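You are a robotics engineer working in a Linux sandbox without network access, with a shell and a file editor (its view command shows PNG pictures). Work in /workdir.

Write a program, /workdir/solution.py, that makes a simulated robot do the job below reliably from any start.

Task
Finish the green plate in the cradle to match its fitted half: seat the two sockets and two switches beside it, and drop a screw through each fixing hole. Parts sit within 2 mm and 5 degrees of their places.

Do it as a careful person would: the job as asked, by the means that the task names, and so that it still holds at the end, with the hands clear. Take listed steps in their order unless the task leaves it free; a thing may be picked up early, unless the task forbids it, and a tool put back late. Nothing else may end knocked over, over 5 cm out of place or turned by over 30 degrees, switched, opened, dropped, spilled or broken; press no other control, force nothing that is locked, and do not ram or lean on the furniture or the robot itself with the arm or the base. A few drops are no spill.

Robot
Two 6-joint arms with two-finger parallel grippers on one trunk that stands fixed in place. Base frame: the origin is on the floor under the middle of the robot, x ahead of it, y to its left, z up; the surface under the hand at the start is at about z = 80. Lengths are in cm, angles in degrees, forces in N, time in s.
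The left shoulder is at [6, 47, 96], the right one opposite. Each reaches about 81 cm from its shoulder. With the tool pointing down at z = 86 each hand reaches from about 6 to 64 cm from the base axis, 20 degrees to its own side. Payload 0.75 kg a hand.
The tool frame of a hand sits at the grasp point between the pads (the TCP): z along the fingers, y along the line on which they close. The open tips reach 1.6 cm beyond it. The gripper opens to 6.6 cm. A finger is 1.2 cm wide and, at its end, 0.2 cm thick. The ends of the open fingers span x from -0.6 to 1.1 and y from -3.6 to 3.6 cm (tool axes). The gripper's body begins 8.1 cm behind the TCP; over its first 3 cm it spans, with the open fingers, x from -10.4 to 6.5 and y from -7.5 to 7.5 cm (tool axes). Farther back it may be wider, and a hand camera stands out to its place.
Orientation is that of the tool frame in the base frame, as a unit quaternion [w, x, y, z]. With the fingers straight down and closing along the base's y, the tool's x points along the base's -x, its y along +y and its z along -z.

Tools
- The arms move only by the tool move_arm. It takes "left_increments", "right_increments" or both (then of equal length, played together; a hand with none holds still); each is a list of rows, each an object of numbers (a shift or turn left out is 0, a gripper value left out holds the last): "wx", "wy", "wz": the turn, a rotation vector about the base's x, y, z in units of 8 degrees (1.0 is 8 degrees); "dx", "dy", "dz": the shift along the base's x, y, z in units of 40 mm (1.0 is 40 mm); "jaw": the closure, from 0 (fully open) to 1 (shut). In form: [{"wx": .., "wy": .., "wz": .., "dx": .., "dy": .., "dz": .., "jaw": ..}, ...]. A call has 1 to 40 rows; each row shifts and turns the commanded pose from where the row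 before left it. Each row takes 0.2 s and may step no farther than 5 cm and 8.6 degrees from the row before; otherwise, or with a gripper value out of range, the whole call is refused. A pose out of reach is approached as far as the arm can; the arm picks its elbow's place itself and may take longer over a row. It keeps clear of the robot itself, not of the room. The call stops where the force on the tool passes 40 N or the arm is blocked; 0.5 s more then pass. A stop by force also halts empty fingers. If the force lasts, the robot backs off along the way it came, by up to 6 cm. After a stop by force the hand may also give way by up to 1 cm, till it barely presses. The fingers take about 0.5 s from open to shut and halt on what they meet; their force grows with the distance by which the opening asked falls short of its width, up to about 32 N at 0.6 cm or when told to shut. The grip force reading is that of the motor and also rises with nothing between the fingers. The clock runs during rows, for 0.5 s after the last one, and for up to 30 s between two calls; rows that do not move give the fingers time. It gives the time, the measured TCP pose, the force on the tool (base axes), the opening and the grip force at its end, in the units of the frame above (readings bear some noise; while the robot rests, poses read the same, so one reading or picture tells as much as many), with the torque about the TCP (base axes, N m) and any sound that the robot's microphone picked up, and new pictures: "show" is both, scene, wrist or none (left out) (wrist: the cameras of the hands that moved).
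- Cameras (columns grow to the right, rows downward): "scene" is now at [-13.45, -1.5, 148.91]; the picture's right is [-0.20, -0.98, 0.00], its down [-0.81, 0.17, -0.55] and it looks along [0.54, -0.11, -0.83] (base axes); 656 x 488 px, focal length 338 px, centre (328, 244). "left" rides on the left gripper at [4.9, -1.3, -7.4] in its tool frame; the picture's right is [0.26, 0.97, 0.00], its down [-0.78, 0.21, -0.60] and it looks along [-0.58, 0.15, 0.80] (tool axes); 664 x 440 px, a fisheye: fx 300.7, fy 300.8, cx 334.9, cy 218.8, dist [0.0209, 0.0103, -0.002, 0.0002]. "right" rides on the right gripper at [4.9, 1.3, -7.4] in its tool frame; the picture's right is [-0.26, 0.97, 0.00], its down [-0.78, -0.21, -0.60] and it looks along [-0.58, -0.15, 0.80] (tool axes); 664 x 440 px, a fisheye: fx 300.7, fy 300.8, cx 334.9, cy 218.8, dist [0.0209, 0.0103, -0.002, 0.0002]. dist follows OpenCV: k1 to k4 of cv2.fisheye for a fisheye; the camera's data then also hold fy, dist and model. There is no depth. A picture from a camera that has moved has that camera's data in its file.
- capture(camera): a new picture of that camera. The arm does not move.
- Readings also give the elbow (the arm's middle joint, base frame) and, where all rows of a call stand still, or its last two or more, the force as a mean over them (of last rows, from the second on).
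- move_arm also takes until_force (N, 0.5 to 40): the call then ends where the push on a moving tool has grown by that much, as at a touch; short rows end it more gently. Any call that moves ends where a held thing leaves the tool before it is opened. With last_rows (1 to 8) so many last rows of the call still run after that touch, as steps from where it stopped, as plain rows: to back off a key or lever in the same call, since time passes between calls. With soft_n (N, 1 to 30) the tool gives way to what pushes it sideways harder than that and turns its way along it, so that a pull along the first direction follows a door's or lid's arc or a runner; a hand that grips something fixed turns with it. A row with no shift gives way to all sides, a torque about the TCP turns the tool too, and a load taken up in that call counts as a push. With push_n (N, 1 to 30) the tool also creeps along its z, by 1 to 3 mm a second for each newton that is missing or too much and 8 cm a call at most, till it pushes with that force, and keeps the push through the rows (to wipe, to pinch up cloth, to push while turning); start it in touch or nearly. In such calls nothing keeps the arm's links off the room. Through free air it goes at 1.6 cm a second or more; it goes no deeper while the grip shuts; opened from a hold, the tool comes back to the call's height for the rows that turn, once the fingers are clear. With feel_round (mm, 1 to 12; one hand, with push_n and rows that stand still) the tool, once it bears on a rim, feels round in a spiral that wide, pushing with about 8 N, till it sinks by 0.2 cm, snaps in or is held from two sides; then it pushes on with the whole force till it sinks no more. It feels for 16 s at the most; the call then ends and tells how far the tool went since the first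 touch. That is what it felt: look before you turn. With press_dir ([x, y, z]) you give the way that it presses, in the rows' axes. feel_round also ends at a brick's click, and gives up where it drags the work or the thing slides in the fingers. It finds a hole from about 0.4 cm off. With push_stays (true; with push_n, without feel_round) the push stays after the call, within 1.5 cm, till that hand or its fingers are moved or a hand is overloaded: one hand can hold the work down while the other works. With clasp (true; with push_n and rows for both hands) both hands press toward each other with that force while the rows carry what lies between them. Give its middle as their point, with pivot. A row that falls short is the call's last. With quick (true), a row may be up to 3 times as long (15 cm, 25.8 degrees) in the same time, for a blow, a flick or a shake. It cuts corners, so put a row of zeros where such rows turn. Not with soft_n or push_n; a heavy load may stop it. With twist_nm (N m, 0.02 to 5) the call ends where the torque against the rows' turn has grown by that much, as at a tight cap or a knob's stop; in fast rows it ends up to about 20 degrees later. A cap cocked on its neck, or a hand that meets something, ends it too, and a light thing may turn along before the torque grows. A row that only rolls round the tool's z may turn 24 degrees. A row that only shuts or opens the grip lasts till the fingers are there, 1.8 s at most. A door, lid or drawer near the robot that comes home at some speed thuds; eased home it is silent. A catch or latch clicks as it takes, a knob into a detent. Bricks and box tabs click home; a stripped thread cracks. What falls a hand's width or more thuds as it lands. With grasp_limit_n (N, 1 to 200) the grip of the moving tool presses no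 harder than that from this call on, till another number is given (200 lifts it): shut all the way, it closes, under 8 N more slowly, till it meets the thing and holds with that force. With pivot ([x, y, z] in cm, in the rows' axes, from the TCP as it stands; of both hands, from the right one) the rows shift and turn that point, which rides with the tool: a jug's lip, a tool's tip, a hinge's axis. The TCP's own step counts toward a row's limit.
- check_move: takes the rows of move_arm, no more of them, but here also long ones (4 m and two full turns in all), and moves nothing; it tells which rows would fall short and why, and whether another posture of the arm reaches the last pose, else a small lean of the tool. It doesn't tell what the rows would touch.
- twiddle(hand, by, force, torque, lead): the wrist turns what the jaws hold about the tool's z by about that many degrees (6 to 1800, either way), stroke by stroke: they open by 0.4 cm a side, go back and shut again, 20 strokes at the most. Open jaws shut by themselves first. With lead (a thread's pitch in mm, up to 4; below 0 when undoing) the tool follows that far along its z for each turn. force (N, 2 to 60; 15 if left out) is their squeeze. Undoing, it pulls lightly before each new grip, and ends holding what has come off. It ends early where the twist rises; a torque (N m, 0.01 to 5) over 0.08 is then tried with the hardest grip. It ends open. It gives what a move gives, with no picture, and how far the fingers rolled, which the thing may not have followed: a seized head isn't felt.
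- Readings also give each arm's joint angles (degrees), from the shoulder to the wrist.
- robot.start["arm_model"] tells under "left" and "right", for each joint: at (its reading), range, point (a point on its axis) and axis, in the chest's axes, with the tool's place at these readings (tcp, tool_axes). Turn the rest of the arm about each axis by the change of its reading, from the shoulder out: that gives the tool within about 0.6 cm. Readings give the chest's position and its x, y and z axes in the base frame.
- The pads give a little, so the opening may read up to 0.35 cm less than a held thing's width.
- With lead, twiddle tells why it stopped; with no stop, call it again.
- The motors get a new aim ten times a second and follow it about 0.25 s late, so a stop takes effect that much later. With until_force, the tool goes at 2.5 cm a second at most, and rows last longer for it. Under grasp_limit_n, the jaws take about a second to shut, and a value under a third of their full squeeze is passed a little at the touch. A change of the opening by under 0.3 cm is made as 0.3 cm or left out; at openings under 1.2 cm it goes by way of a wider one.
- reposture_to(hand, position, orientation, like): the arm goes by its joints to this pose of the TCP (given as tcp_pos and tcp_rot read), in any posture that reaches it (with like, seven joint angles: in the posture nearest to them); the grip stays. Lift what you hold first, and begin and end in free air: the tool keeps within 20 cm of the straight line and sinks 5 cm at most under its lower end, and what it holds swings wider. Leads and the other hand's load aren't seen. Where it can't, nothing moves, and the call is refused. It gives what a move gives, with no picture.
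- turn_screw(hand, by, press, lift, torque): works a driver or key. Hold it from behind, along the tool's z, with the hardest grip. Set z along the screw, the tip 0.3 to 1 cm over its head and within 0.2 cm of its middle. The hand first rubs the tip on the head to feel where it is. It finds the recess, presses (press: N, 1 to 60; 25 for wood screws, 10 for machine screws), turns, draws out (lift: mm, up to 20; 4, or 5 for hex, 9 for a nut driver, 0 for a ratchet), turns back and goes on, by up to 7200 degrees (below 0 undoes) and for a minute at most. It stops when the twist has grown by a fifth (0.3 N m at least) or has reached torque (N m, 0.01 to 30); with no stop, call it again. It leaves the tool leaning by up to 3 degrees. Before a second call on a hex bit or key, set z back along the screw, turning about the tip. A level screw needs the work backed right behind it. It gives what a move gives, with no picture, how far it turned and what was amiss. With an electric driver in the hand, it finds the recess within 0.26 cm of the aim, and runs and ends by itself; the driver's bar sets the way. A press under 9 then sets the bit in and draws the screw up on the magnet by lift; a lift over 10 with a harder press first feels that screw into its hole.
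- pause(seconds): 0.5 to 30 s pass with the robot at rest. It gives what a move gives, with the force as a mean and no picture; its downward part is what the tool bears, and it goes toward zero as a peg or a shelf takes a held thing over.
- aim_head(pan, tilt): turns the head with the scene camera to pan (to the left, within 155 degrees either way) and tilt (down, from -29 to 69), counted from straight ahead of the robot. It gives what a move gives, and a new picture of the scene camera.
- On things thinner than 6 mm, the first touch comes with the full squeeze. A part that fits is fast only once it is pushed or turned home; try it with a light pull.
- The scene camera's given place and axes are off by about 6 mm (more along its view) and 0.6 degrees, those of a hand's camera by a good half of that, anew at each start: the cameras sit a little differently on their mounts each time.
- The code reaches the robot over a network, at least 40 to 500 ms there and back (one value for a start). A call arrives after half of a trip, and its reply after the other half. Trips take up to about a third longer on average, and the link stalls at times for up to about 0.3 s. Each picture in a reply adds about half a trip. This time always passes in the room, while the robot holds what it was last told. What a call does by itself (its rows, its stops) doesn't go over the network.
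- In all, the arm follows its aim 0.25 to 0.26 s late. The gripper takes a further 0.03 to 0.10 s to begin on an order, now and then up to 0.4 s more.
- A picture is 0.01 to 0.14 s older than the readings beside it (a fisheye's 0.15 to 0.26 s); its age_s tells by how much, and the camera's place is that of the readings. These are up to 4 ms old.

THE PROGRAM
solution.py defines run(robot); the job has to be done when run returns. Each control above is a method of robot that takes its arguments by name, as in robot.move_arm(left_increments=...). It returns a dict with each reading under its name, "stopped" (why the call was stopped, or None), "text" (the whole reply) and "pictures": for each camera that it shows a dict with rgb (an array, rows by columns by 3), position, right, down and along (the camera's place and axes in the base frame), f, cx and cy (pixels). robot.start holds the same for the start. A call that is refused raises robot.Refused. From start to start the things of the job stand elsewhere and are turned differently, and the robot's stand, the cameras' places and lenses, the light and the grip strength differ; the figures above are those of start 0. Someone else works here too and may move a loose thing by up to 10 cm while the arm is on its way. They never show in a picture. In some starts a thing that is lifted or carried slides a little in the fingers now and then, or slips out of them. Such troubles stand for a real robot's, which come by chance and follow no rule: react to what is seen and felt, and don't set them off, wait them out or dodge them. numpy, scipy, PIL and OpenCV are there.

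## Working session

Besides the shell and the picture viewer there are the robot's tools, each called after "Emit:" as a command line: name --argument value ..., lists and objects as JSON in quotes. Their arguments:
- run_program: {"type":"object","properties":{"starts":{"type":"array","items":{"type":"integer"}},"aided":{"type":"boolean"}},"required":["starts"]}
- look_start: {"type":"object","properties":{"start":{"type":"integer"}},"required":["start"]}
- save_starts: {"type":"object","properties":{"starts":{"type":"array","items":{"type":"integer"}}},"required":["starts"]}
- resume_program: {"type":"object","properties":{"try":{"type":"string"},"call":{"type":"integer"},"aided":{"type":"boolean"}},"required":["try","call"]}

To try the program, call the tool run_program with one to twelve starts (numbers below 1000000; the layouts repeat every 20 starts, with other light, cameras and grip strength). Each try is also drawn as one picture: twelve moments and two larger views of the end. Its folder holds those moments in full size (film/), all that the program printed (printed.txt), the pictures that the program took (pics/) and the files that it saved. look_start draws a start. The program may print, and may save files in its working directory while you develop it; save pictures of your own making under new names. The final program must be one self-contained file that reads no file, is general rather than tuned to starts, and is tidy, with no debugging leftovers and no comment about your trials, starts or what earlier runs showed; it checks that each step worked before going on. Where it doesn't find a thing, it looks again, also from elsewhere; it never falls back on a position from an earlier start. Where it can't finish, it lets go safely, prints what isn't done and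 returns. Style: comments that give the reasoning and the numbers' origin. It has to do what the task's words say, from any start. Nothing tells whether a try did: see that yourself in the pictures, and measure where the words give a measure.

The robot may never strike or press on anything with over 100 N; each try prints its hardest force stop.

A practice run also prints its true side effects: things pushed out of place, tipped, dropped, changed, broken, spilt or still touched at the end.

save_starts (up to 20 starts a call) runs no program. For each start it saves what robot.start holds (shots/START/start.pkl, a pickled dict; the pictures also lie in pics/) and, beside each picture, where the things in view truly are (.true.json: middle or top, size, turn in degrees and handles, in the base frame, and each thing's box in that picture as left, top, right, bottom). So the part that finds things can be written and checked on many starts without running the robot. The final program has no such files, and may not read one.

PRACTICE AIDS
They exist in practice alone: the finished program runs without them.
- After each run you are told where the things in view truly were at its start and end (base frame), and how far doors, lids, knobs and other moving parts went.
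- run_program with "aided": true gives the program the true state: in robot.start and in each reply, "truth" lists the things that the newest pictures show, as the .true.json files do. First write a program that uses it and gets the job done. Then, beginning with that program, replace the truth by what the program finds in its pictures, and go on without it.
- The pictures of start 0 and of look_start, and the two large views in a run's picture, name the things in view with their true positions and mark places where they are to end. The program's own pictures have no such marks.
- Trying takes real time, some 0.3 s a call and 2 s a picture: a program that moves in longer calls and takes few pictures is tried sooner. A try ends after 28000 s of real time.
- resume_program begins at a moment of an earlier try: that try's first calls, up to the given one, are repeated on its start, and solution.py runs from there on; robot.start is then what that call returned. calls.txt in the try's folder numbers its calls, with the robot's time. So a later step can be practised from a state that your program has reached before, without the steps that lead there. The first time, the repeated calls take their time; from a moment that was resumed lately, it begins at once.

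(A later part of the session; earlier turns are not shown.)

```bash
cd /workdir && cat src/h_arm.py src/k_scene.py
```

```text
class Trouble(Exception):
    """A step did not work; the caller looks again and retries, or gives up."""


class Lag:
    """By how much the joints rest short of their command, learnt from every move (Kalman).

    Its five causes, six numbers each: the offset of the robot's aim from ours, sag under
    load, friction, the growth of friction with load, and a remainder that goes with the place.
    """
    # Means and spreads are those of slow ramps of each joint in both ways (cm and degrees).
    FRICTION = np.radians([0.33, 0.3, 0.3, 0.1, 0.1, 0.3])
    GROWTH = np.radians([0, 0.004, 0.003, 0, 0, 0])
    SPREAD = np.r_[0.5, 0.5, 0.5, np.radians([1, 1, 1] + [0, 0.01, 0.02, 0.05, 0.05, 0] + [0.12] * 6
                                            + [0, 0.003, 0.003, 0.01, 0.01, 0] + [0.15] * 6)]
    DRIFT = np.r_[0.003, 0.003, 0.003, np.radians([0.03] * 3), np.zeros(24)]
    JERK = np.radians([0.1, 0.13, 0.16, 0.15, 0.15, 0.2])

    def __init__(self, chain):
        self.chain = chain
        self.causes = np.r_[np.zeros(12), self.FRICTION, self.GROWTH, np.zeros(6)]
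        self.doubt = np.diag(self.SPREAD ** 2)

    def terms(self, q, way):
        load = self.chain.loads(q)
        weight = np.array([1, 1, 1, 20, 20, 20.0])
        J = self.chain.jacobian(q)[1] * weight[:, None]
        back = np.linalg.solve(J.T @ J + np.eye(6), J.T * weight)
        return np.hstack([back, np.diag(load), np.diag(way), np.diag(way * np.abs(load)), np.eye(6)])

    def command(self, q, way=np.zeros(6)):
        """The command at which the joints slide through q in this way (1, -1), or rest (0)."""
        return q + self.terms(q, way) @ self.causes

    def learn(self, q, way, command, travelled):
        kept = np.r_[np.ones(24), np.full(6, np.exp(-travelled / 0.4))]
        self.causes = self.causes * kept
        self.doubt = self.doubt * np.outer(kept, kept) + np.diag(self.SPREAD ** 2 * (1 - kept ** 2) + self.DRIFT ** 2)
        H = self.terms(q, way)
        noise = self.JERK + (way == 0) * 2 * self.FRICTION
        gain = self.doubt @ H.T @ np.linalg.inv(H @ self.doubt @ H.T + np.diag(noise ** 2))
        self.causes = self.causes + gain @ (command - q - H @ self.causes)
        self.doubt = self.doubt - gain @ H @ self.doubt


class Arm:
    """One arm: where its hand truly is, and how to get it somewhere in spite of friction."""
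    WIDE = 6.6
    # Corners of the gripper's body in the hand frame, from the robot's description.
    BODY = np.array([[x, y, -9.65] for x in (-10.7, 6.3) for y in (-7.5, 7.5)])

    def __init__(self, robot, side):
        self.robot, self.side = robot, side
        self.chain = Chain(robot.start, side)
        self.lag = Lag(self.chain)
        self.command = self.chain.rest.copy()
        self.jaw = 0.0
        self.holds = None
        self.take(robot.start)
        picture = robot.start["pictures"][side]
        self.lens = Lens(picture)
        self.mount = inv(self.chain.forward(self.q)) @ View(picture, self.lens).read
        self.sightings = []                  # readings and true camera pose of located pictures
        self.errors = np.zeros(self.error_terms(self.q).shape[1])
        self.rest_error = np.zeros(6)

    def take(self, reply):
        """Notes a reply. The joints read to 0.1 degree only; the TCP's reading refines them."""
        q = np.radians(np.array(reply[self.side + "_joint angles"])[Chain.USED])
        w, *xyz = reply[self.side + "_tcp_rot"]
        hand = pose(Rotation.from_quat([*xyz, w]).as_matrix(), reply[self.side + "_tcp_pos"]) @ Chain.TIPS
        T, J = self.chain.jacobian(q)
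        weight = np.array([150, 150, 150, 1700, 1700, 1700.0])
        A = np.vstack([J * weight[:, None], 2000 * np.eye(6)])
        self.q = q + np.linalg.lstsq(A, np.r_[between(T, hand) * weight, np.zeros(6)], rcond=None)[0]
        self.opening, self.force = reply[self.side + "_opening"], reply[self.side + "_force"]

    # ------------------------------------------------------------ true pose

    def error_terms(self, q):
        """How the hand's true pose departs from its reading, per usual amount of each
        cause: joint zeros and scales, sag, the place of the base, the hand's own set."""
        T, J = self.chain.jacobian(q)
        base = np.vstack([motion_matrix((T[:3, 3] - self.chain.shoulder)[None])[0], np.eye(6)[3:]])
        return np.hstack([J * 0.05, J * np.sin(q) * 0.005, J * np.cos(q) * 0.005,
                          J * self.chain.loads(q) * 0.001, base * [1, 1, 0.3, 0.003, 0.003, 0.02],
                          np.kron(np.eye(2), T[:3, :3]) * [0.1, 0.1, 0.1, 0.01, 0.01, 0.01]])

    def note(self, q, camera):
        self.sightings.append((self.chain.forward(q), self.error_terms(q), camera))

    def learn(self):
        """Fits those causes to all located pictures (good to 0.2 mm and 0.1 degree). What is
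        left in the newest is kept too, so that hand and target agree with that picture."""
        weight = np.array([50, 50, 50, 500, 500, 500.0])
        A = np.concatenate([terms * weight[:, None] for _, terms, _ in self.sightings])
        b = np.concatenate([between(read, camera @ inv(self.mount)) * weight
                            for read, _, camera in self.sightings])
        trust = np.ones(len(b))
        for _ in range(3):
            self.errors = np.linalg.solve(A.T * trust @ A + np.eye(A.shape[1]), A.T * trust @ b)
            trust = 1 / (1 + ((b - A @ self.errors) / 3) ** 2)
        self.rest_error = (b - A @ self.errors)[-6:] / weight

    def error(self, q):
        return self.error_terms(q) @ self.errors + self.rest_error

    def hand_at(self, q):
        return nudged(self.chain.forward(q), self.error(q))

    @property
    def hand(self):
        return self.hand_at(self.q)

    def solve(self, goal, q):
        """The joints near q at which the hand truly has this pose, or None."""
        for _ in range(3):
            if q is not None:
                q = self.chain.inverse(nudged(goal, -self.error(q)), q)
        return q

    def posture(self, goal):
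        """The joints for a pose that the arm takes with ease, else None: 8 degrees off the
        joints' ends, elbow and wrist bent, and the gripper's body off the arm's own foot."""
        q = self.solve(goal, self.chain.seed(goal))
        if q is None or min((q - self.chain.low).min(), (self.chain.high - q).min()) < np.radians(8):
            return None
        near = apply(goal, np.vstack([self.BODY, self.BODY * [1, 0, 1], self.BODY * [0, 1, 1]])) - self.chain.shoulder
        if q[2] < np.radians(38) or q[4] < np.radians(18) or abs(q[3]) > 1.6 or np.hypot(*near.T[:2]).min() < 12:
            return None
        return q

    # ------------------------------------------------------------ moving

    def send(self, commands, **options):
        """Plays joint commands as rows. The robot keeps its aim to 0.01 cm, so the rows are
        differences of rounded places; else the roundings would add up."""
        tcp = [self.chain.forward(q) @ inv(Chain.TIPS) for q in [self.command] + commands]
        rows = []
        for A, B in zip(tcp, tcp[1:]):
            shift, spin = B[:3, 3].round(2) - A[:3, 3].round(2), np.degrees(between(A, B)[3:])
            parts = int(max(np.linalg.norm(shift) / 4.9, np.linalg.norm(spin) / 8.4)) + 1
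            values = np.r_[shift / 4, spin / 8] / parts
            rows += [dict(zip(("dx", "dy", "dz", "wx", "wy", "wz"), values.tolist()), jaw=self.jaw)] * parts
        for k in range(0, len(rows), 40):
            reply = self.robot.move_arm(**{self.side + "_increments": rows[k:k + 40]}, **options)
            self.take(reply)
            if reply["stopped"]:
                self.command = self.q.copy()
                self.lag.doubt[:6, :6] += np.diag(Lag.SPREAD[:6] ** 2)
                raise Trouble(f"the {self.side} arm {reply['stopped'].split(';')[0]}")
        self.command = commands[-1]

    def follow(self, path, free=True):
        """Takes the joints along a path. Each is commanded ahead by its friction while it
        moves and left without strain at the end, so that it does not creep. Only a move
        through free air tells of the lag; a joint that stayed stuck has at least the friction that held it."""
        path = np.array([self.q, *path])
        steps = np.diff(path, axis=0)
        ways = np.sign(steps) * (np.abs(steps) > 1e-6) * (np.ptp(path, axis=0) > np.radians(0.08))
        commands = [self.lag.command(q, way) for q, way in zip(path[1:], ways)]
        relaxed = self.lag.command(path[-1])
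        self.send(commands + [commands[-1], relaxed])
        if free:
            run = np.zeros(6)
            for step in steps:
                run = np.where(step * run < 0, 0, run) + step
            run += self.q - path[-1]
            short = path[-1] - self.q
            stuck = (np.abs(run) < np.radians(0.2)) & (np.abs(short) > np.radians(0.3))
            way = np.where(stuck, np.sign(short), np.sign(run) * (np.abs(run) > np.radians(0.2)))
            driven = np.where(way * ways[-1] > 0, commands[-1], relaxed)
            self.lag.learn(self.q, way, driven, np.abs(path[-1] - path[0]).max())

    def glide(self, postures, pace=3.0, free=True):
        """Passes through the postures at up to `pace` cm a row and eases into the last one:
        joints that arrive slowly come to rest nearest to where they should."""
        postures = np.array([self.q, *postures])
        poses = [self.chain.forward(q) for q in postures]
        moves = np.array([between(A, B) for A, B in zip(poses, poses[1:])])
        lengths = np.maximum(np.linalg.norm(moves[:, :3], axis=1), 25 * np.linalg.norm(moves[:, 3:], axis=1))
        marks = np.r_[0, np.cumsum(lengths + 1e-6)]
        stations, step = [0.0], 0.25
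        while stations[-1] < marks[-1]:
            step = min(pace, 2 * step, max(0.4 * (marks[-1] - stations[-1]), 0.1))
            stations.append(stations[-1] + step)
        self.follow(np.transpose([np.interp(stations[1:], marks, joint) for joint in postures.T]), free)

    def straight(self, goals, q):
        """Postures along straight lines from q through these poses."""
        postures, start = [], self.hand_at(q)
        for goal in goals:
            move = between(start, goal)
            count = int(np.linalg.norm(move * [1, 1, 1, 15, 15, 15]) / 1.5) + 1
            for k in range(count):
                q = self.solve(nudged(start, move * (k + 1) / count), q)
                if q is None:
                    raise Trouble(f"out of the {self.side} arm's reach")
                postures.append(q)
            start = goal
        return postures

    def line(self, *goals, pace=1.5, free=True):
        self.glide(self.straight(goals, self.q), pace, free)

    def settle(self, goal, tolerance, back, tries=6):
        """Goes to a pose till the fingertips are within the tolerance (hand axes) of it. A joint
        that has stopped does not start again by a hair, so every second try backs off first.
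        In free air the upward force reads under 4 N; what a blocked arm has learnt is void."""
        lag = copy.copy(self.lag)
        for k in range(tries):
            self.line(*[shifted(goal, back)] * (k > 0 and k % 2 == 0), goal, pace=1.0)
            error = apply(inv(goal), self.hand[:3, 3])
            print("   settle", k, error.round(2), self.force[2])  #DEV
            if (np.abs(error) < tolerance).all():
                return
            if self.force[2] > 7 and self.hand[2, 3] - goal[2, 3] > 0.25:
                self.lag = lag
                raise Trouble(f"the {self.side} hand has met something")

    def travel(self, goal, floor):
        """Goes to a pose: up till the fingertips are at the floor height, across by the
        joints with the gripper's body over that height too, and down."""
        end = self.posture(goal)
        if end is None:
            raise Trouble(f"out of the {self.side} arm's reach")

        def lifted(T):
            lowest = min(apply(T, [3.3 * Y, -3.3 * Y])[:, 2].min(), apply(T, self.BODY)[:, 2].min())
            return shifted(T, Z * max(0, floor - lowest))
        up, down = self.straight([lifted(self.hand)], self.q), self.straight([lifted(goal)], end)[::-1]
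        across = []
        for q in np.linspace(up[-1], down[0], int(np.abs(up[-1] - down[0]).max() / 0.1) + 2)[1:-1]:
            raised = self.solve(lifted(self.hand_at(q)), q)
            across.append(q if raised is None else raised)
        self.glide(up + across + down + [end])

    def set_jaw(self, opening):
        """The fingers take this opening during the next move."""
        self.jaw = float(np.clip(1 - opening / self.WIDE, 0, 1))

    def grip(self, opening, rows=3, **options):
        self.set_jaw(opening)
        self.send([self.command] * rows, **options)

    def release(self, opening, rise=4):
        """Lets go without strain in the arm, which would else jump, and lifts the hand."""
        self.follow([self.q], free=False)
        self.grip(opening)
        self.holds = None
        self.line(shifted(self.hand, rise * Z))


# ---------------------------------------------------------------- the workplace

class Workplace:
    """The arms, the cameras and what is known of the table."""
    HIGH = TABLE + 8.0           # a travel height well over all that stands in reach
    OTHERS = 11.0                # other people's work begins this far behind the plate's middle
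    # Places to look at, in the plate's frame: the plate, the strip before it, the table beyond its empty end.
    ROUND = [(-12, -14), (-14, -17), (-14, -24), (-13, -33), (-6, -35), (3, -33), (-6, -27), (3, -24),
             (-6, -19), (3, -14), (-2, -7), (-13, -5), (-2, 2), (-13, 6)]

    def __init__(self, robot):
        self.robot = robot
        self.left, self.right = Arm(robot, "left"), Arm(robot, "right")
        self.scene_lens = Lens(robot.start["pictures"]["scene"])
        self.cloth = self.plate = self.block = None
        self.empty = list(SLOTS)
        self.parts, self.screws = [], []     # the loose ones

    def obstacles(self):
        """The poses and boxes of all that stands on the table."""
        boxes = [(self.plate, box) for box in (*CRADLE_PIECES, ROW)] + [(self.block, BLOCK)]
        boxes += [(thing.T, thing.box) for thing in self.parts + self.screws]
        return [(T, box) for T, box in boxes if T is not None]

    def floor(self, points):
        """The height of the surface under each point."""
        on_plate = apply(inv(self.plate), points)
        on_block = self.block is not None and within(apply(inv(self.block), points), 0 * Z, *(2 * BLOCK[1, :2] - 0.2))
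        return np.select([within(on_plate, 0 * Z, *(2 * ROW[1, :2])), within(on_plate, 0 * Z, *PLATE_SIZE), on_block],
                         [FACE, PLATE_TOP, BLOCK_TOP], TABLE)[()]

    def clearance(self, T, opening, floor=TABLE):
        """The room that a hand at T has: the least of the fingers' distance from what rises over the floor
        and the gripper body's from things and table, less 1 cm, as its shape is known only roughly."""
        fingers, body = (apply(T, points) for points in hand_points(opening))
        room = body[:, 2].min() - TABLE - 1
        for at, box in self.obstacles():
            room = min(room, box_distance(body, at, box).min() - 1)
            if box_corners(at, box)[:, 2].max() > floor + 0.25:
                room = min(room, box_distance(fingers, at, box).min())
        return room

    def free_spots(self, thing, arm):
        """Bare places on the cloth near a thing, where this arm can set it down and the right
        one take it upright (26 to 52 cm from a shoulder). The best come first."""
        spots = grid_points((-28, 0), 40, 1.5, TABLE - PLATE_TOP).reshape(-1, 3)
        spots = apply(self.plate, spots[spots[:, 0] < self.OTHERS - 4])
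        room = np.min([box_distance(spots, T, box) for T, box in self.obstacles()], 0)
        room = np.minimum(room, np.add(self.cloth.inland(spots), 2))
        right, own = (np.linalg.norm((spots - one.chain.shoulder)[:, :2], axis=1) for one in (self.right, arm))
        cost = (np.maximum(np.abs(right - 39) - 13, 0) + np.maximum(np.abs(own - 39) - 13, 0) + np.maximum(7 - room, 0)
                + 0.1 * np.linalg.norm(spots - thing.T[:3, 3], axis=1))
        good = (room > 4.2) & (right < 58)
        if not good.any():
            raise Trouble("there is no room to set a thing down")
        return spots[good][np.argsort(cost[good])]

    def park(self, arm):
        """Takes a hand straight ahead of its shoulder, out of the other's way and the head's view."""
        goal = pose(aimed(0), arm.chain.shoulder + (26, 0, 3))
        if np.abs(between(arm.hand, goal) * [1, 1, 1, 20, 20, 20]).max() > 4:
            arm.travel(goal, self.HIGH)

    def make_way(self, arm):
        """Readies an empty hand for work: the other one parks, and its own fingers open."""
        self.park(self.left if arm is self.right else self.right)
        arm.set_jaw(arm.WIDE)

    def overview(self, target):
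        """A picture from the head, turned to the target. The plate, once known, sets it right."""
        way = target - self.robot.start["pictures"]["scene"]["position"]
        reply = self.robot.aim_head(pan=float(bearing(way)), tilt=float(min(angle(way, Z) - 90, 68)))
        view = View(reply["pictures"]["scene"], self.scene_lens)
        if self.plate is not None:
            plate = find_plate([view], self.plate[:3, 3], 4, [yaw_of(self.plate)], 0.2, 0.4, self.empty)
            if plate is not None:
                view.T = shifted(view.T, (self.plate - plate)[:3, 3])
        return view

    def picture(self, arm):
        view = View(self.robot.capture(camera=arm.side)["pictures"][arm.side], arm.lens)
        view.q, view.opening = arm.q, arm.opening
        view.T, view.read = arm.hand @ arm.mount, arm.chain.forward(arm.q) @ arm.mount
        view.free = np.float32(~grown(finger_mask(arm.lens, arm.mount, arm.opening), 3)
                               & (arm.lens.all_rays[..., 2] > 0.5))
        view.pattern, view.is_cloth = cloth_pattern(view)
        self.mask_fixtures(view)
        return view

    def mask_fixtures(self, view):
        """Wood looks like the yellow stripes, but stands higher and would mislead the map."""
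        view.is_cloth *= view.free
        for T, box in ((self.plate, CRADLE + [0 * Z, 0.6 * Z]), (self.block, BLOCK)):
            if T is not None:
                view.is_cloth *= ~grown(hull_mask(view.lens, box_corners(inv(view.T) @ T, box)), 12)

    def look(self, arm):
        """A picture with its camera's true pose, from which the arm learns its own."""
        view = self.picture(arm)
        view.located = self.cloth.locate(view, 24 if arm.sightings else 64, 0.55)
        print("   look", self.robot.n, arm.side, view.located, getattr(view, "blocks", 0), round(getattr(view, "share", 0), 2), between(arm.hand, view.T @ inv(arm.mount))[:3].round(2))  #DEV
        if view.located:
            arm.note(view.q, view.T)
            arm.learn()
        return view

    def lookout(self, arm, target, distance, swing=0, slant=0):
        """A hand pose whose camera has the target in the free part of its picture, with the
        line of sight as near to this slant from the plumb line as the arm's reach allows."""
        sight = turn(Y, -12) @ Z
        yaw = bearing(target - arm.chain.shoulder) + swing
        for tilt in sorted((12, 24, 0, 36, -12, -24, -36), key=lambda tilt: abs(abs(tilt - 12) - slant)):
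            R = aimed(yaw, tilt)
            T = pose(R, target - R @ (distance * sight + arm.mount[:3, 3]))
            T[2, 3] = max(T[2, 3], PLATE_TOP + 3.5)
            if arm.posture(T) is not None:
                return T
        return None

    def visit(self, arm, target, distance, swing=0, slant=0):
        """A picture from such a lookout, or None if there is none in reach."""
        T = self.lookout(arm, target, distance, swing, slant)
        if T is None:
            return None
        self.make_way(arm)
        arm.travel(T, self.HIGH)
        return self.look(arm)

    def cover(self, arm, target):
        """Extends the map to the target, in steps that overlap what is known of it. An arm that
        has not found itself on the map yet begins with a look at the known part, which the
        right one first carries to where both reach, beside the plate's fitted end."""
        if not arm.sightings:
            shared = apply(self.plate, (-10, 20, TABLE - PLATE_TOP))
            self.cover(self.right, np.array([min(shared[0], 38), np.clip(shared[1], -3, 3), TABLE]))
        for _ in range(6):
            middles = np.array(self.cloth.middles)
            way = (target - middles) * (1, 1, 0)
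            k = np.argmin(np.linalg.norm(way, axis=1))
            distance = np.linalg.norm(way[k])
            if distance < 7 and arm.sightings:
                return
            steps = (min(distance, 11),) if arm.sightings else (0, 5, 10)
            view = next(filter(None, (self.visit(arm, middles[k] + step * unit(way[k]), 20) for step in steps)), None)
            if view is None or not view.located:
                return
            self.cloth.add(view)

    def survey(self):
        """Finds the plate and the block and maps the cloth round them. Gives the pictures."""
        self.cloth, self.plate, self.block = Cloth(), None, None
        for arm in (self.left, self.right):
            self.park(arm)
            view = View(self.robot.start["pictures"][arm.side], arm.lens)
            view.opening = self.robot.start[arm.side + "_opening"]
            arm.mount = fit_mount(arm.mount, [view])
        for least, y in itertools.product((0.55, 0.35), (-15, -45, 25)):
            scene = self.overview(np.array([40, y, TABLE]))
            plate = find_plate([scene], (40, y), 35, np.arange(0, 360, 4), 0.4, least)
            if plate is not None:
                break
        else:
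            raise Trouble("the green plate is not in view")

        arm, views = self.right, []
        for k, spot in enumerate(self.ROUND):
            T = self.lookout(arm, apply(plate, (*spot, TABLE - PLATE_TOP)), 18)
            if T is None:
                continue
            arm.set_jaw((6.6, 5.5, 4.4)[k % 3])
            arm.travel(T, self.HIGH)
            view = self.picture(arm)
            if not views or self.cloth.locate(view, 48, 0.35):
                views.append(view)
                self.cloth.add(view)
                if len(views) in (2, 3, 6):
                    self.settle_map(arm, views)
        arm.mount = fit_mount(arm.mount, views)
        print("located", len(views))  #DEV
        self.settle_map(arm, views)
        self.plate = find_plate(views, plate[:3, 3], 7, yaw_of(plate) + np.arange(-10, 11), 0.2, 0.5)
        if self.plate is None:
            raise Trouble("the hand's camera does not find the plate")
        self.block = find_block(views, self.plate)
        for view in views:
            self.mask_fixtures(view)
        self.settle_map(arm, views)
        self.block = find_block(views, self.plate)
        return views

    def settle_map(self, arm, views):
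        """Fits the map's pictures together, and the arm's errors to them. Pictures alone leave
        the scale open: it comes from the plate, once that is found."""
        adjust(views)
        if self.plate is not None:
            self.fit_plate(views, (10, 6, 3))
            ratios, weights = [], []
            for view in views:
                T, share, count = fit_outlines(self.plate, lambda T: plate_sightings(view, T, self.empty),
                                               stiffness(2, 0.02), (4, 2, 2))
                ratios.append((view.eye[2] - T[2, 3] + PLATE_TOP - TABLE) / (view.eye[2] - TABLE))
                weights.append(1e-9 + (share > 0.6) * count ** 2 * np.linalg.norm(view.eye - apply(T, -6 * Y)) ** -8.0 * 20 ** 8)
            scale, middle = np.average(ratios, weights=weights), apply(self.plate, (TABLE - PLATE_TOP) * Z)
            print("scale", scale, np.round(ratios, 3), np.round(weights / np.sum(weights), 2))  #DEV
            for view in views:
                view.T = shifted(view.T, (scale - 1) * (view.eye - middle))
            self.fit_plate(views, (4, 2))
        self.cloth = Cloth(views)
        arm.sightings = []
        for view in views:
            arm.note(view.q, view.T)
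        arm.learn()

    def plate_views(self):
        """Two close pictures of the half that is to be fitted."""
        views = [self.visit(self.right, apply(self.plate, y * Y), 14) for y in (-4, -10)]
        return [view for view in views if view is not None]

    def fit_plate(self, views, reaches):
        T, share, count = fit_outlines(self.plate, lambda T: [s for v in views for s in plate_sightings(v, T, self.empty)],
                                       stiffness((1, 1, 1e-4), (1e-3, 1e-3, 5)), reaches)
        print("fit plate", between(self.plate, T).round(3), round(share, 2), count)  #DEV
        if share > 0.4:
            self.plate = T
        return share > 0.4
```

```bash
cd /workdir && cat src/p_spot_screws.py src/z_job.py
```

```text
# ---------------------------------------------------------------- seeing screws

HEAD_RADIUS, SHANK_RADIUS = 0.28, 0.135
SHANK = 1.7                      # from the middle of the head to the tip


class Screw:
    """A screw: the middle of its head, and the direction from there to its tip."""
    box = np.array([[-0.1, -0.2, -0.2], [SHANK, 0.2, 0.2]])

    def __init__(self, head, axis, score):
        self.head, self.axis, self.score = head, axis, score
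        self.lying = axis[2] > -0.5
        across = unit(np.cross(Z + 1e-6 * X, axis))
        self.T = pose(np.column_stack([axis, across, np.cross(axis, across)]), head)
        self.middle, self.tip = head + 0.8 * axis, head + SHANK * axis


def balanced(inside, around):
    """A stencil that counts for a shape and as much against the band round it."""
    band = around & ~inside
    return [inside - band * inside.sum() / band.sum()]


def find_heads(views, centre, reach, cell, least):
    """Standing screws whose heads are on the centre's level. A domed head's outline lies 0.07 lower."""
    def stencil(points):
        radius = np.linalg.norm(points, axis=-1)
        return balanced(radius < HEAD_RADIUS, radius < 1.6 * HEAD_RADIUS)
    found = find_shape(views, lambda view: [view.steel], stencil, 0.48, centre, reach, centre[2] - 0.07, [0], cell, least)
    return [Screw(T[:3, 3] + 0.07 * Z, -Z, score) for score, T in found]


def find_lying(views, centre, reach, floor, yaws, cell, least):
    """Steel shapes of a screw that lies on this floor. It rests on head and tip, 5 degrees aslant."""
    def stencil(points):
        return balanced(*(within(points, 0 * X, 1.8 + rim, 0.25 + rim) | within(points, -0.8 * X, 0.2 + rim, 0.52 + rim)
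                          for rim in (0, 0.36)))
    found = find_shape(views, lambda view: [view.gleam], stencil, 1.2, centre, reach, floor + 0.22, yaws, cell, least)
    return [Screw(apply(T, (-0.8, 0, 0.06)), T[:3, :3] @ turn(Y, 5) @ X, score) for score, T in found]


def focused(views, screw, turns=(0, 180)):
    """The screw where the pictures agree best: a lying one by its turn, a standing one by its height."""
    if screw.lying:
        yaws = bearing(screw.axis) + np.add.outer(turns, range(-12, 13, 3)).ravel()
        return (find_lying(views, screw.middle, 0.4, screw.head[2] - HEAD_RADIUS, yaws, 0.03, 0) or [screw])[0]
    best = (find_heads(views, screw.head, 0.3, 0.03, 0) or [screw])[0]
    for step in (0.9, 0.9, 0.4, 0.2, 0.1, 0.05):
        near = [found for way in (Z, -Z) for found in find_heads(views, best.head + step * way, 0.1 + step, 0.03, 0.2)]
        best = max([best] + near, key=lambda found: found.score)
    return best


def unhidden(views, *fixtures):
    """Copies of the views that leave out what the tops of these (pose, box) hide."""
    views = [copy.copy(view) for view in views]
    for view, (T, box) in itertools.product(views, fixtures):
        if T is not None:
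            top = np.array([[*box[0, :2], box[1, 2]], box[1]])
            view.free = view.free * ~hull_mask(view.lens, box_corners(inv(view.T) @ T, top))
    return views


def spot_screws(views, place, centre, reach, least):
    """The loose screws in these pictures; they score 0.4 to 0.8. Tacks and the screws that hold
    block and cradle down look the same from above, but do not stand proud."""
    def on_table(screws, views):
        """The table goes on for 2.8 cm beyond the magenta, under a dark hem and a wooden strip."""
        return [focused(views, screw) for screw, inland in zip(screws, place.cloth.inland([one.middle for one in screws]))
                if inland > -2.2 and box_distance(screw.head, place.plate, CRADLE + [0 * Z, 5 * Z]) > 0]
    views, found = unhidden(views, *((place.plate, box) for box in CRADLE_PIECES[1:])), []
    for height in (SHANK, SHANK + 0.8, SHANK + 1.4):      # on the cloth, in one of the block's holes, on the block
        found += on_table(find_heads(views, np.r_[centre[:2], TABLE + height], reach, 0.08, least - 0.02), views)
    for level, seen in ((BLOCK_TOP, views), (TABLE, unhidden(views, (place.block, BLOCK)))):
        lying = find_lying(seen, centre, reach, level, range(0, 360, 10), 0.08, least - 0.1)
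        found += on_table([screw for screw in lying if place.floor(screw.head) == level], seen)
    screws = []
    for screw in sorted(found, key=lambda screw: -screw.score):
        height = screw.head[2] - place.floor(screw.head)
        proud = screw.lying or 0.4 < height < SHANK + 0.6
        if proud and height > SHANK:                      # a bright head looks wider, and so higher, than it is
            screw = (find_heads(views, screw.head + (SHANK - height) * Z, 0.4, 0.03, 0) or [screw])[0]
        in_clutter = apply(inv(place.plate), screw.head)[0] > place.OTHERS + 4
        if (proud and screw.score > (0.6 if in_clutter else least)
                and all(box_distance(screw.head, other.T, other.box) > 0.3 for other in screws)):
            screws.append(screw)
    return screws


def hole_state(view, plate, slot, x):
    """Whether a seated part's fixing hole is "empty", "filled" or has a screw "stuck" in it; None if it is hidden.

    An empty hole is a black dot on white: its middle's darkness less twice that of a ring just inside a
    head's rim is over 0.27, and under 0.11 with a head there. A stuck screw shows only its shank's width.
    """
    seat = plate @ pose(None, (0, slot[1], FLANGE))
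    at = apply(fit_seated(view, slot[0], seat)[0], x * X)
    if sample(view.free, view.project(at + circle(0.3))).min() < 1:
        return None
    dot = darkness(view, at + circle(0.05)).mean() - 2 * darkness(view, at + circle(0.25, 24)).mean()
    steps = np.arange(-0.4, 0.41, 0.02)
    across = np.outer(steps, unit(np.cross(Z, at - view.eye)))
    profile = np.max([darkness(view, at + across + h * Z) for h in (0, 0.05, 0.1, 0.15, 0.2)], 0)
    width = np.ptp(steps[profile >= 0.35 * profile.max()])
    print("  state", slot[1], x, "dot", round(float(dot), 2), "width", round(width, 2))  #DEV
    if dot > 0.22:
        return "empty"
    return "filled" if width > HEAD_RADIUS + SHANK_RADIUS else "stuck"


def fit_held_screw(views, mount, screw):
    """The screw between the fingers, in the hand frame, from pictures with a socket behind it.

    It mirrors what is round it, so it is told only as the shape that is neither white nor
    strongly coloured in any picture; that also takes out the socket's holes and most shadow.
    """
    view = copy.copy(views[0])
    view.T = mount
    fingers = finger_mask(view.lens, mount, view.opening)
    near = (np.linalg.norm(view.lens.pixels - view.project(screw.head), axis=-1) < 70) & ~fingers
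    whites = [np.percentile(one.low[near], 85) for one in views]
    light = np.max([one.low / white for one, white in zip(views, whites)], 0)
    colour = np.max([(one.high - one.low) / white for one, white in zip(views, whites)], 0)
    light = np.float32(np.where(fingers, 1, blur(light, 0.5)))
    light /= cv2.morphologyEx(light, cv2.MORPH_CLOSE, disc(9)) + 0.01
    light = cv2.morphologyEx(light, cv2.MORPH_OPEN, np.ones((1, 7)))       # a lit shank is dark at its rims only
    solid = ramp(light, 0.9, 0.75) * ramp(blur(colour, 0.7), 0.28, 0.15)
    used = near & (np.abs(view.eye[1] + 10.5 * view.lens.all_rays @ mount[1, :3]) < 0.7)
    uv, solid = view.lens.pixels[used], 2 * solid[used] - 1

    def best_of(start, shifts, pitches, leans):
        across = unit(np.cross(Y, start.head - view.eye))
        found = []
        for shift, pitch, lean in itertools.product(shifts, pitches, leans):
            head = start.head + shift * across
            axis = unit(turn(Y, pitch) @ start.axis + np.radians(lean) * Y)
            ends = np.array([head, head + (SHANK - SHANK_RADIUS) * axis])
            (a, b), scale = view.project(ends), view.lens.f[0] / np.linalg.norm(ends - view.eye, axis=1)
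            along = np.clip((uv - a) @ (b - a) / ((b - a) @ (b - a) + 1e-9), 0, 1)
            shank = np.linalg.norm(uv - a - np.outer(along, b - a), axis=1) - SHANK_RADIUS * scale[1]
            flat = np.hypot(np.cos(np.radians(angle(axis, head - view.eye))), 0.5)
            cap = np.linalg.norm((uv - a) / (1, min(flat, 1)), axis=1) - HEAD_RADIUS * scale[0]
            score = ramp(np.minimum(shank, cap), 0.7, -0.7) @ solid
            found.append((score - 30 * np.linalg.norm(head - screw.head) - 0.1 * angle(axis, screw.axis), head, axis))
        score, head, axis = max(found, key=lambda match: match[0])
        return Screw(head, axis, score)
    rough = best_of(screw, (-0.4, -0.2, 0, 0.2, 0.4), range(-72, 73, 6), (-10, -5, 0, 5, 10))
    return best_of(rough, np.linspace(-0.15, 0.15, 11), range(-10, 11), (-3, -1.5, 0, 1.5, 3))


# ---------------------------------------------------------------- the job

class Job:
    def __init__(self, robot):
        self.place = Workplace(robot)
        self.parts, self.screws = PartWork(self.place), ScrewWork(self.place)
        self.troubles = Trouble, robot.Refused
        self.surveyed = False

    def persist(self, step, left, allowed):
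        """Repeats a step while something is left for it, unless it fails so often."""
        for _ in range(4 * allowed):
            if not left():
                return
            checkpoint(self)  #DEV
            try:
                step()
            except self.troubles as trouble:
                say(self.place.robot.n, str(trouble)[-75:])  #DEV
                self.free_hands()
                allowed -= 1
                if allowed == 0:
                    raise
                print(f"Trying again: {trouble}.")
        if left():
            raise Trouble("the work does not get on")

    def free_hands(self):
        """Sets down what a hand still holds, and lifts the hands clear."""
        for arm in (self.place.left, self.place.right):
            if isinstance(arm.holds, Part):
                self.parts.lost = arm.hand[:3, 3]
            if arm.opening < 0.1:
                arm.holds = None
            rise = PLATE_TOP + 3 - arm.hand[2, 3]
            if arm.holds is None and arm.jaw > 0.9:
                arm.release(arm.opening + 1.2, max(rise, 0.5))
            elif rise > 0:
                arm.line(shifted(arm.hand, rise * Z), pace=0.7, free=False)
            try:
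                if isinstance(arm.holds, Part):
                    self.parts.set_down(arm, arm.holds)
                elif arm.holds is not None:
                    self.screws.set_down()
            except self.troubles as trouble:
                print(f"Letting go: {trouble}.")
                say(self.place.robot.n, "letting go", str(trouble)[-75:])  #DEV
                arm.release(arm.opening + 1.2)

    def survey(self):
        self.screws.spot(self.place.survey())
        self.surveyed = True

    def do(self):
        self.persist(self.survey, lambda: not self.surveyed, 3)
        self.persist(self.parts.step, lambda: self.place.empty, 10)
        for _ in range(3):
            self.persist(self.screws.step, lambda: self.screws.open, 12)
            self.screws.review()
            if not self.screws.open:
                return

    def finish(self):
        """Takes the hands away and tells what is not done."""
        place = self.place
        for arm in (place.right, place.left):
            try:
                place.park(arm)
            except self.troubles as trouble:
                print(f"The {arm.side} hand stays where it is: {trouble}.")
        if place.empty or self.screws.open:
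            kinds = [kind for kind, _ in place.empty]
            print(f"Not done: {kinds.count('socket')} socket(s), {kinds.count('switch')} switch(es), {len(self.screws.open)} screw(s).")
        else:
            print("All four parts are seated, with a screw in each fixing hole.")


def run(robot):
    job = Job(robot)
    try:
        job.do()
    except job.troubles as trouble:
        print(f"Giving up: {trouble}.")
        say("gave up", robot.n, trouble)  #DEV
    job.finish()
```

```bash
cd /workdir && cat src/q_screws.py
```

```text
# ---------------------------------------------------------------- the screws

class ScrewWork:
    """Drops the screws in, with the right hand. A screw is held by its head, where it can
    pivot about the closing line under a push of 1 to 2 N at its tip."""
    SLANT = 20                   # degrees toward the camera at which the tip shows clear of the fingers
    CARRY = FACE + 3.0           # the fingertips' height on the way

    def __init__(self, place):
        self.place, self.arm = place, place.right
        self.open = [(slot, x) for slot in SLOTS for x in (FIXING, -FIXING)]
        self.held = None                     # the screw that is held, in the hand frame
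        self.lost = None                     # where a screw was missed, fell or was laid down
        self.missed = []                     # the places of all failed picks
        self.searches = 0

    @property
    def least(self):
        """The score from which a match counts; it sinks when the table has to be searched again."""
        return 0.35 - 0.025 * min(self.searches, 3)

    def spot(self, views):
        place = self.place
        place.screws = spot_screws(views, place, apply(place.plate, (-1, -21, 0)), 28, self.least)
        print("screws", [(round(float(s.score), 2), int(s.lying), s.head.round(1).tolist()) for s in place.screws])  #DEV

    def search(self):
        """Looks the table over anew, each time from other sides and a little farther."""
        place, views = self.place, []
        self.searches += 1
        spread = 1 + 0.15 * min(self.searches, 3)
        for x, y in place.ROUND:
            target = apply(place.plate, (x if x < 0 else x * spread + 3, (y + 15) * spread - 15, TABLE - PLATE_TOP))
            view = place.visit(self.arm, target, 18, (0, 50, -50)[self.searches % 3])
            if view is not None and view.located:
                views.append(view)
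                place.cloth.add(view)
        self.spot(views)

    def inspect(self, spot, reach):
        """Notes anew the screws round a spot, seen from three sides, as a screw gleams only toward some."""
        place = self.place
        views = [place.visit(self.arm, spot, 15, swing, slant) for swing, slant in ((70, 12), (0, 0), (-70, 12))]
        views = [view for view in views if view is not None]
        found = spot_screws(views, place, spot, reach, self.least) if views else []
        found = [screw for screw in found if np.linalg.norm((screw.middle - spot)[:2]) < reach]
        place.screws = [screw for screw in place.screws if np.linalg.norm((screw.middle - spot)[:2]) >= reach] + found
        print("inspect", place.robot.n, [(round(float(s.score), 2), int(s.lying), s.head.round(1).tolist()) for s in found])  #DEV
        return found

    def next_screw(self):
        """The best screw to take: clear matches first, of those the standing ones, as they are in the way.
        A place where the fingers have come up empty twice waits till the table has been searched again."""
        place, inspected = self.place, []

        def misses(screw):
            return sum(np.linalg.norm(screw.middle - spot) < 0.6 for spot in self.missed)
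        if self.lost is not None:
            spot, self.lost = self.lost, None
            inspected += self.inspect(np.r_[spot[:2], place.floor(spot)], 5)
        for searched in (False, True):
            while screws := [screw for screw in place.screws if misses(screw) < 2 + self.searches]:
                screw = min(screws, key=lambda screw: screw.lying + misses(screw) - screw.head[2] / 10 - min(screw.score, 0.5) * 20)
                if screw in inspected or (screw.score > 0.55 and not screw.lying):
                    return screw
                inspected += self.inspect(screw.middle, 3)
            if not searched:
                self.search()
        raise Trouble("no loose screw is in view")

    def grasps(self, screw, floor):
        """The ways to take a screw: cost, the hand's pose, its opening, and whether it gets the head.

        A standing screw is taken from any side and at the slant that suits the hole, a lying one across
        its length with the fingertips on the table. Its shank or its two ends only serve to get it off a wall.
        """
        def low(R, at, gap):
            return pose(R, (*at[:2], max(at[2], floor + gap + 0.5 * abs(R[2, 0]) + 0.4 * abs(R[2, 1]))))
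        outward = bearing(screw.head - self.arm.chain.shoulder)
        yaws = bearing(screw.axis) + np.array([0, 180]) if screw.lying else outward + np.arange(-150, 151, 15)
        for yaw, tilt, aside in itertools.product(yaws, range(-30, 31, 10), (0.1, 0.3, -0.25, 0.4, -0.42)):
            for variant in (0, 12, -12) if screw.lying else (0.55, 0.3):
                R = aimed(yaw, tilt)
                if screw.lying:
                    R = turn(screw.axis, variant) @ R
                    T = low(R, screw.head - aside * R[:, 0] - Z, 0.06)
                    cost = 0.3 * angle(R.T @ screw.axis, turn(Y, self.SLANT) @ Z)
                else:
                    T = low(R, screw.head - R @ (aside, 0, -variant), 0.18)
                    cost = abs(tilt + self.SLANT) + 15 * (tilt > 0) + abs(yaw - outward) / 15 + 60 * (0.55 - variant)
                cost += 200 * max(0.2 + apply(inv(T), screw.head)[2], 0) + 200 * max(abs(aside) - 0.2, 0)
                yield from ((cost, T, 1.6, True), (cost + 8, T, 1.25, True))
            if screw.lying and abs(tilt) <= 10:
                for turned, at, opening in ((0, screw.head + 1.3 * screw.axis, 1.0), (90, screw.middle, 2.6)):
                    R = aimed(yaw + turned, tilt)
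                    yield 120 + turned / 2 + 2 * abs(tilt) + 40 * abs(aside), low(R, at - aside * R[:, 0] - Z, 0.04), opening, False

    def choose_grasp(self, screw):
        """The best of those grasps, with a want of room counted in."""
        floor, least, best = self.place.floor(screw.head), np.inf, None
        for cost, T, opening, by_head in sorted(self.grasps(screw, floor), key=lambda grasp: grasp[0]):
            if cost > least:
                break
            room = self.place.clearance(T, opening, floor)
            cost += 150 * max(0.6 - room, 0) + 300 * max(0.25 - room, 0)
            if room > 0.02 and cost < least and all(self.arm.posture(shifted(T, h * Z)) is not None for h in (0, 4)):
                least, best = cost, (T, opening, by_head)
        if best is None:
            raise Trouble("the fingers have no room at a screw")
        print("grasp", screw.head.round(2), screw.lying, "cost", round(least), best[1:], "axis", (best[0][:3, :3].T @ screw.axis).round(2), "room", round(self.place.clearance(*best[:2], floor), 2))  #DEV
        return best

    def pick(self, screw, other_end=True):
        """Takes a screw, and tells whether by its head."""
        place, arm = self.place, self.arm
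        grasp, opening, by_head = self.choose_grasp(screw)
        arm.set_jaw(3.0)
        arm.travel(shifted(grasp, max(2.2, FACE + 0.6 - grasp[2, 3]) * Z), self.CARRY)
        view = place.look(arm)
        if screw.lying:
            seen = focused([view], screw, [0])
            seen = seen if seen.score > 0.4 and np.linalg.norm(seen.head - screw.head) < 0.18 else screw
        else:
            seen = next(iter(find_heads([view], screw.head, 0.4, 0.02, self.least - 0.1)), None)
            if seen is None or np.linalg.norm(seen.head - screw.head) > 0.35:
                raise Trouble("a screw is not where it was seen")
        print("  seen", round(float(seen.score), 2), (seen.head - screw.head).round(2))  #DEV
        grasp = shifted(grasp, seen.head - screw.head)
        # Beside a wall the fingers come down a little off it, and then go in along their edges.
        entry = max((shifted(grasp, by * unit(grasp[:3, 0] * (1, 1, 0))) for by in (0, 0.3, -0.3)),
                    key=lambda T: min(round(place.clearance(T, opening, place.floor(screw.head)), 1), 0.3))
        arm.set_jaw(opening)
        arm.settle(shifted(entry, max(1.1, TABLE + 2.3 - grasp[2, 3]) * Z), (0.12, 0.12, 0.2), 0.5 * Z)
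        if screw.lying:
            arm.settle(shifted(entry, 0.3 * Z), (0.12, 0.12, 0.15), 0.5 * Z)
            arm.line(shifted(grasp, 0.2 * Z), shifted(grasp, -0.1 * Z), pace=0.15, free=False)
        else:
            arm.settle(grasp, (0.13, 0.1, 0.1), 0.3 * Z, 4)
        # The full squeeze would flick a screw away that is not taken by its head; 2 mm short of its width give 10 N.
        arm.grip(0 if by_head else (1.8 if opening > 2 else 2 * SHANK_RADIUS) - 0.2, grasp_limit_n=200)
        hand = inv(arm.hand)
        self.held = Screw(apply(hand, seen.head) * (1, 0, 1), unit(hand[:3, :3] @ screw.axis * (1, 0, 1)), 0)
        print("  gripped", arm.opening, apply(hand, seen.head).round(2))  #DEV
        if by_head and arm.opening < 0.08:
            raise Trouble("the fingers missed a screw")
        if screw.lying and by_head and other_end and arm.opening < 0.3:
            arm.release(opening)
            return self.pick(Screw(seen.head + 1.6 * unit(screw.axis * (1, 1, 0)), screw.axis * (-1, -1, 1), 0), False)
        arm.holds = screw
        arm.line(shifted(arm.hand, 2.0 * Z), pace=0.3, free=False)
        return self.holds_head()

    def holds_head(self):
        """The pads give a little: a head reads 0.43, the shank under 0.2."""
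        return 0.3 < self.arm.opening < 0.65

    def slant(self):
        return np.degrees(np.arctan2(self.held.axis[0], self.held.axis[2]))

    def hangs_well(self):
        """At less slant the head hides the tip; at more the picture does not tell the slant."""
        return -3 < self.slant() < 29

    def straighten(self):
        """Pivots the held screw to the right slant against a side of the block.

        The hand tilts till the screw points down at the wood, and sets the tip on it. The head
        then swings up about the tip, so that this need not slide, while the hand tilts back.
        """
        place, arm, head = self.place, self.arm, self.held.head
        way = np.sign(self.slant() - self.SLANT)
        options = []
        for out, along, start in itertools.product((X, -X, Y, -Y), (0, 0.6, -0.6), (30, 40, 50, 58)):
            if place.block is None:
                break
            tip = apply(place.block, (out + along * np.cross(Z, out)) * BLOCK[1] + SHANK_RADIUS * out - 0.6 * Z)
            out = place.block[:3, :3] @ out

            def at(off_plumb, slant):
                R = aimed(bearing(way * out), way * off_plumb - slant)
                return pose(R, tip + turn(np.cross(Z, out), off_plumb) @ Z * (SHANK - SHANK_RADIUS) - R @ head)
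            # The arm gives way by as much as 6 degrees of the swing.
            swing = [at(*pair) for pair in np.linspace((start, self.slant()), (12, self.SLANT - 6 * way), 4)]
            path = [shifted(swing[0], 0.9 * out + 3 * Z), shifted(swing[0], 0.7 * out), *swing, shifted(swing[-1], out + 2.5 * Z)]
            near = min([np.linalg.norm((other.middle - tip - out)[:2]) for other in place.screws], default=9)
            if near > 2.5 and min(place.clearance(T, 0.5) for T in path) > 0.1:
                postures = [arm.posture(T) for T in path]
                if all(q is not None for q in postures):
                    strain = max(np.abs(q[3:] - (0, 1.2, 0)).sum() for q in postures)
                    options.append((strain + abs(along) + start / 20, path))
        if not options:
            raise Trouble("there is no free side of the block to turn the screw against")
        path = min(options, key=lambda option: option[0])[1]
        print("  straighten from", round(self.slant()), "tilt", round(angle(path[2][:3, 2], -Z)), "at", apply(inv(place.block), path[2][:3, 3]).round(1), len(options))  #DEV
        arm.travel(path[0], self.CARRY)
        place.look(arm)
        arm.settle(path[1], (0.2, 0.3, 0.2), 0.5 * Z, 3)
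        arm.line(*path[2:-1], pace=0.8, free=False)
        arm.line(path[-1], free=False)
        self.held = Screw(head, turn(Y, self.SLANT) @ Z, 0)

    def plumb(self, tip):
        """The hand's pose at which the held screw hangs plumb with its tip there."""
        R = aimed(bearing(tip - self.arm.chain.shoulder), -self.slant())
        R = cv2.Rodrigues(np.cross(R @ self.held.axis, -Z))[0] @ R
        return pose(R, tip - R @ self.held.tip)

    def measure(self, slot):
        """Measures how the screw sits in the fingers, before the face of the nearer socket."""
        place, arm, views = self.place, self.arm, []
        y = min((y for kind, y in SLOTS if kind == "socket"), key=lambda y: abs(y - slot[1]))
        for aside, distance in ((-0.45, 3.0), (0.45, 1.8)):
            backdrop = apply(place.plate, (0.3, y + aside, FLANGE))
            T = self.plumb(backdrop)
            T = shifted(T, distance * unit((T @ arm.mount)[:3, 3] - backdrop))
            if views or np.linalg.norm(T[:3, 3] - arm.hand[:3, 3]) < 7:
                arm.line(T)
            else:
                arm.travel(T, self.CARRY)
            if not self.holds_head():
                raise Trouble("the screw has slipped")
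            views.append(place.look(arm))
        before = self.held  #DEV
        self.held = fit_held_screw(views, arm.mount, self.held)
        print("  held", self.place.robot.n, self.held.head.round(2), "slant", round(self.slant(), 1), "lean", round(57 * self.held.axis[1], 1), "score", round(self.held.score), "tip moved", (self.held.tip - before.tip).round(2))  #DEV

    def insert(self, slot, x):
        """Pecks at the hole till the tip goes in, and tells whether it did.

        The rounded tip draws the loose part under it from 1.2 mm off. Each push goes only 3 mm
        beyond where the tip is (2 N), so that a miss hardly pivots the screw.
        """
        place, arm = self.place, self.arm
        seat = place.plate @ pose(None, (0, slot[1], FLANGE))
        under = apply(seat, x * X)

        def tip():
            return apply(arm.hand, self.held.tip)
        arm.line(self.plumb(under + 1.3 * Z))
        view = place.look(arm)
        view.free = view.free * ~grown(hull_mask(view.lens, box_corners(inv(arm.mount) @ self.held.T, Screw.box)), 1)
        T, share, _ = fit_seated(view, slot[0], seat)
        target = apply(T if share > 0.4 else seat, x * X)
        print("  hole", (target - under).round(2), round(share, 2))  #DEV
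        for _ in range(2):
            arm.settle(self.plumb(target + 0.35 * Z), (0.08, 0.07, 0.15), 0.4 * Z, 4)
            arm.line(self.plumb(target - 0.25 * Z), pace=0.12, free=False)
            depth, gain = FACE - tip()[2], 1
            print("  peck", self.place.robot.n, (tip() - target).round(2))  #DEV
            while 0.03 < depth < 0.75 and gain > 0.07:
                aim = under if depth > 0.2 else target
                arm.line(self.plumb(aim - min(depth + 0.33, 0.95) * Z), pace=0.12, free=False)
                depth, gain = FACE - tip()[2], FACE - tip()[2] - depth
                print("    on", (tip() - target).round(2))  #DEV
            if depth > 0.72:
                return True
            arm.line(shifted(arm.hand, (depth + 0.8) * Z), pace=0.3, free=False)
        return False

    def press_home(self, slot, x):
        """Taps a screw that has stuck on its way down with the shut fingers, by 2 N at a time."""
        arm = self.arm
        head = apply(self.place.plate, (x, slot[1], FLANGE + 0.25))
        T = pose(aimed(bearing(head - arm.chain.shoulder)), head)
        arm.set_jaw(0)
        arm.travel(shifted(T, 2.2 * Z), self.CARRY)
        arm.settle(shifted(T, 1.5 * Z), (0.15, 0.08, 0.2), 0.5 * Z)
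        for _ in range(6):
            height = arm.hand[2, 3] - head[2]
            if height > 0.15:
                arm.line(shifted(T, (height - 0.35) * Z), pace=0.12, free=False)
        arm.release(3.0, 2.5)

    def review(self):
        """Looks at all holes once more; one that is empty is open again."""
        views = self.place.plate_views()
        for slot, x in itertools.product(SLOTS, (FIXING, -FIXING)):
            if {hole_state(view, self.place.plate, slot, x) for view in views} - {None} == {"empty"}:
                say("review: empty", slot, x)  #DEV
                self.open.append((slot, x))

    def set_down(self):
        """Lays the held screw on a free spot, from which it can be taken anew."""
        place, arm = self.place, self.arm
        self.lost = place.free_spots(arm.holds, arm)[0]
        T = pose(aimed(bearing(self.lost - arm.chain.shoulder)), self.lost + 2.2 * Z)
        arm.travel(T, self.CARRY)
        arm.line(shifted(T, (TABLE + 0.15 - min(apply(T, self.held.tip)[2], T[2, 3])) * Z), pace=0.4, free=False)
        arm.release(3.0)

    def step(self):
        """Brings one screw into the next open hole, or into the open."""
        place, arm = self.place, self.arm
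        screw = self.next_screw()
        place.screws.remove(screw)
        self.lost = screw.middle
        self.missed.append(screw.middle)
        if not self.pick(screw):
            return self.set_down()
        self.missed.pop()
        slot, x = self.open[0]
        for _ in range(6):
            if not self.hangs_well():
                self.straighten()
            self.measure(slot)
            if self.hangs_well() and self.insert(slot, x):
                break
        else:
            self.open.append(self.open.pop(0))
            raise Trouble("a screw does not go into its hole")
        arm.release(1.6, 2.5)
        state = hole_state(place.look(arm), place.plate, slot, x)
        if state == "stuck":
            self.press_home(slot, x)
            state = hole_state(place.look(arm), place.plate, slot, x)
        if state == "empty":
            self.lost = arm.hand[:3, 3]
            raise Trouble("the screw is not in its hole")
        self.lost = None
        self.open.pop(0)
```

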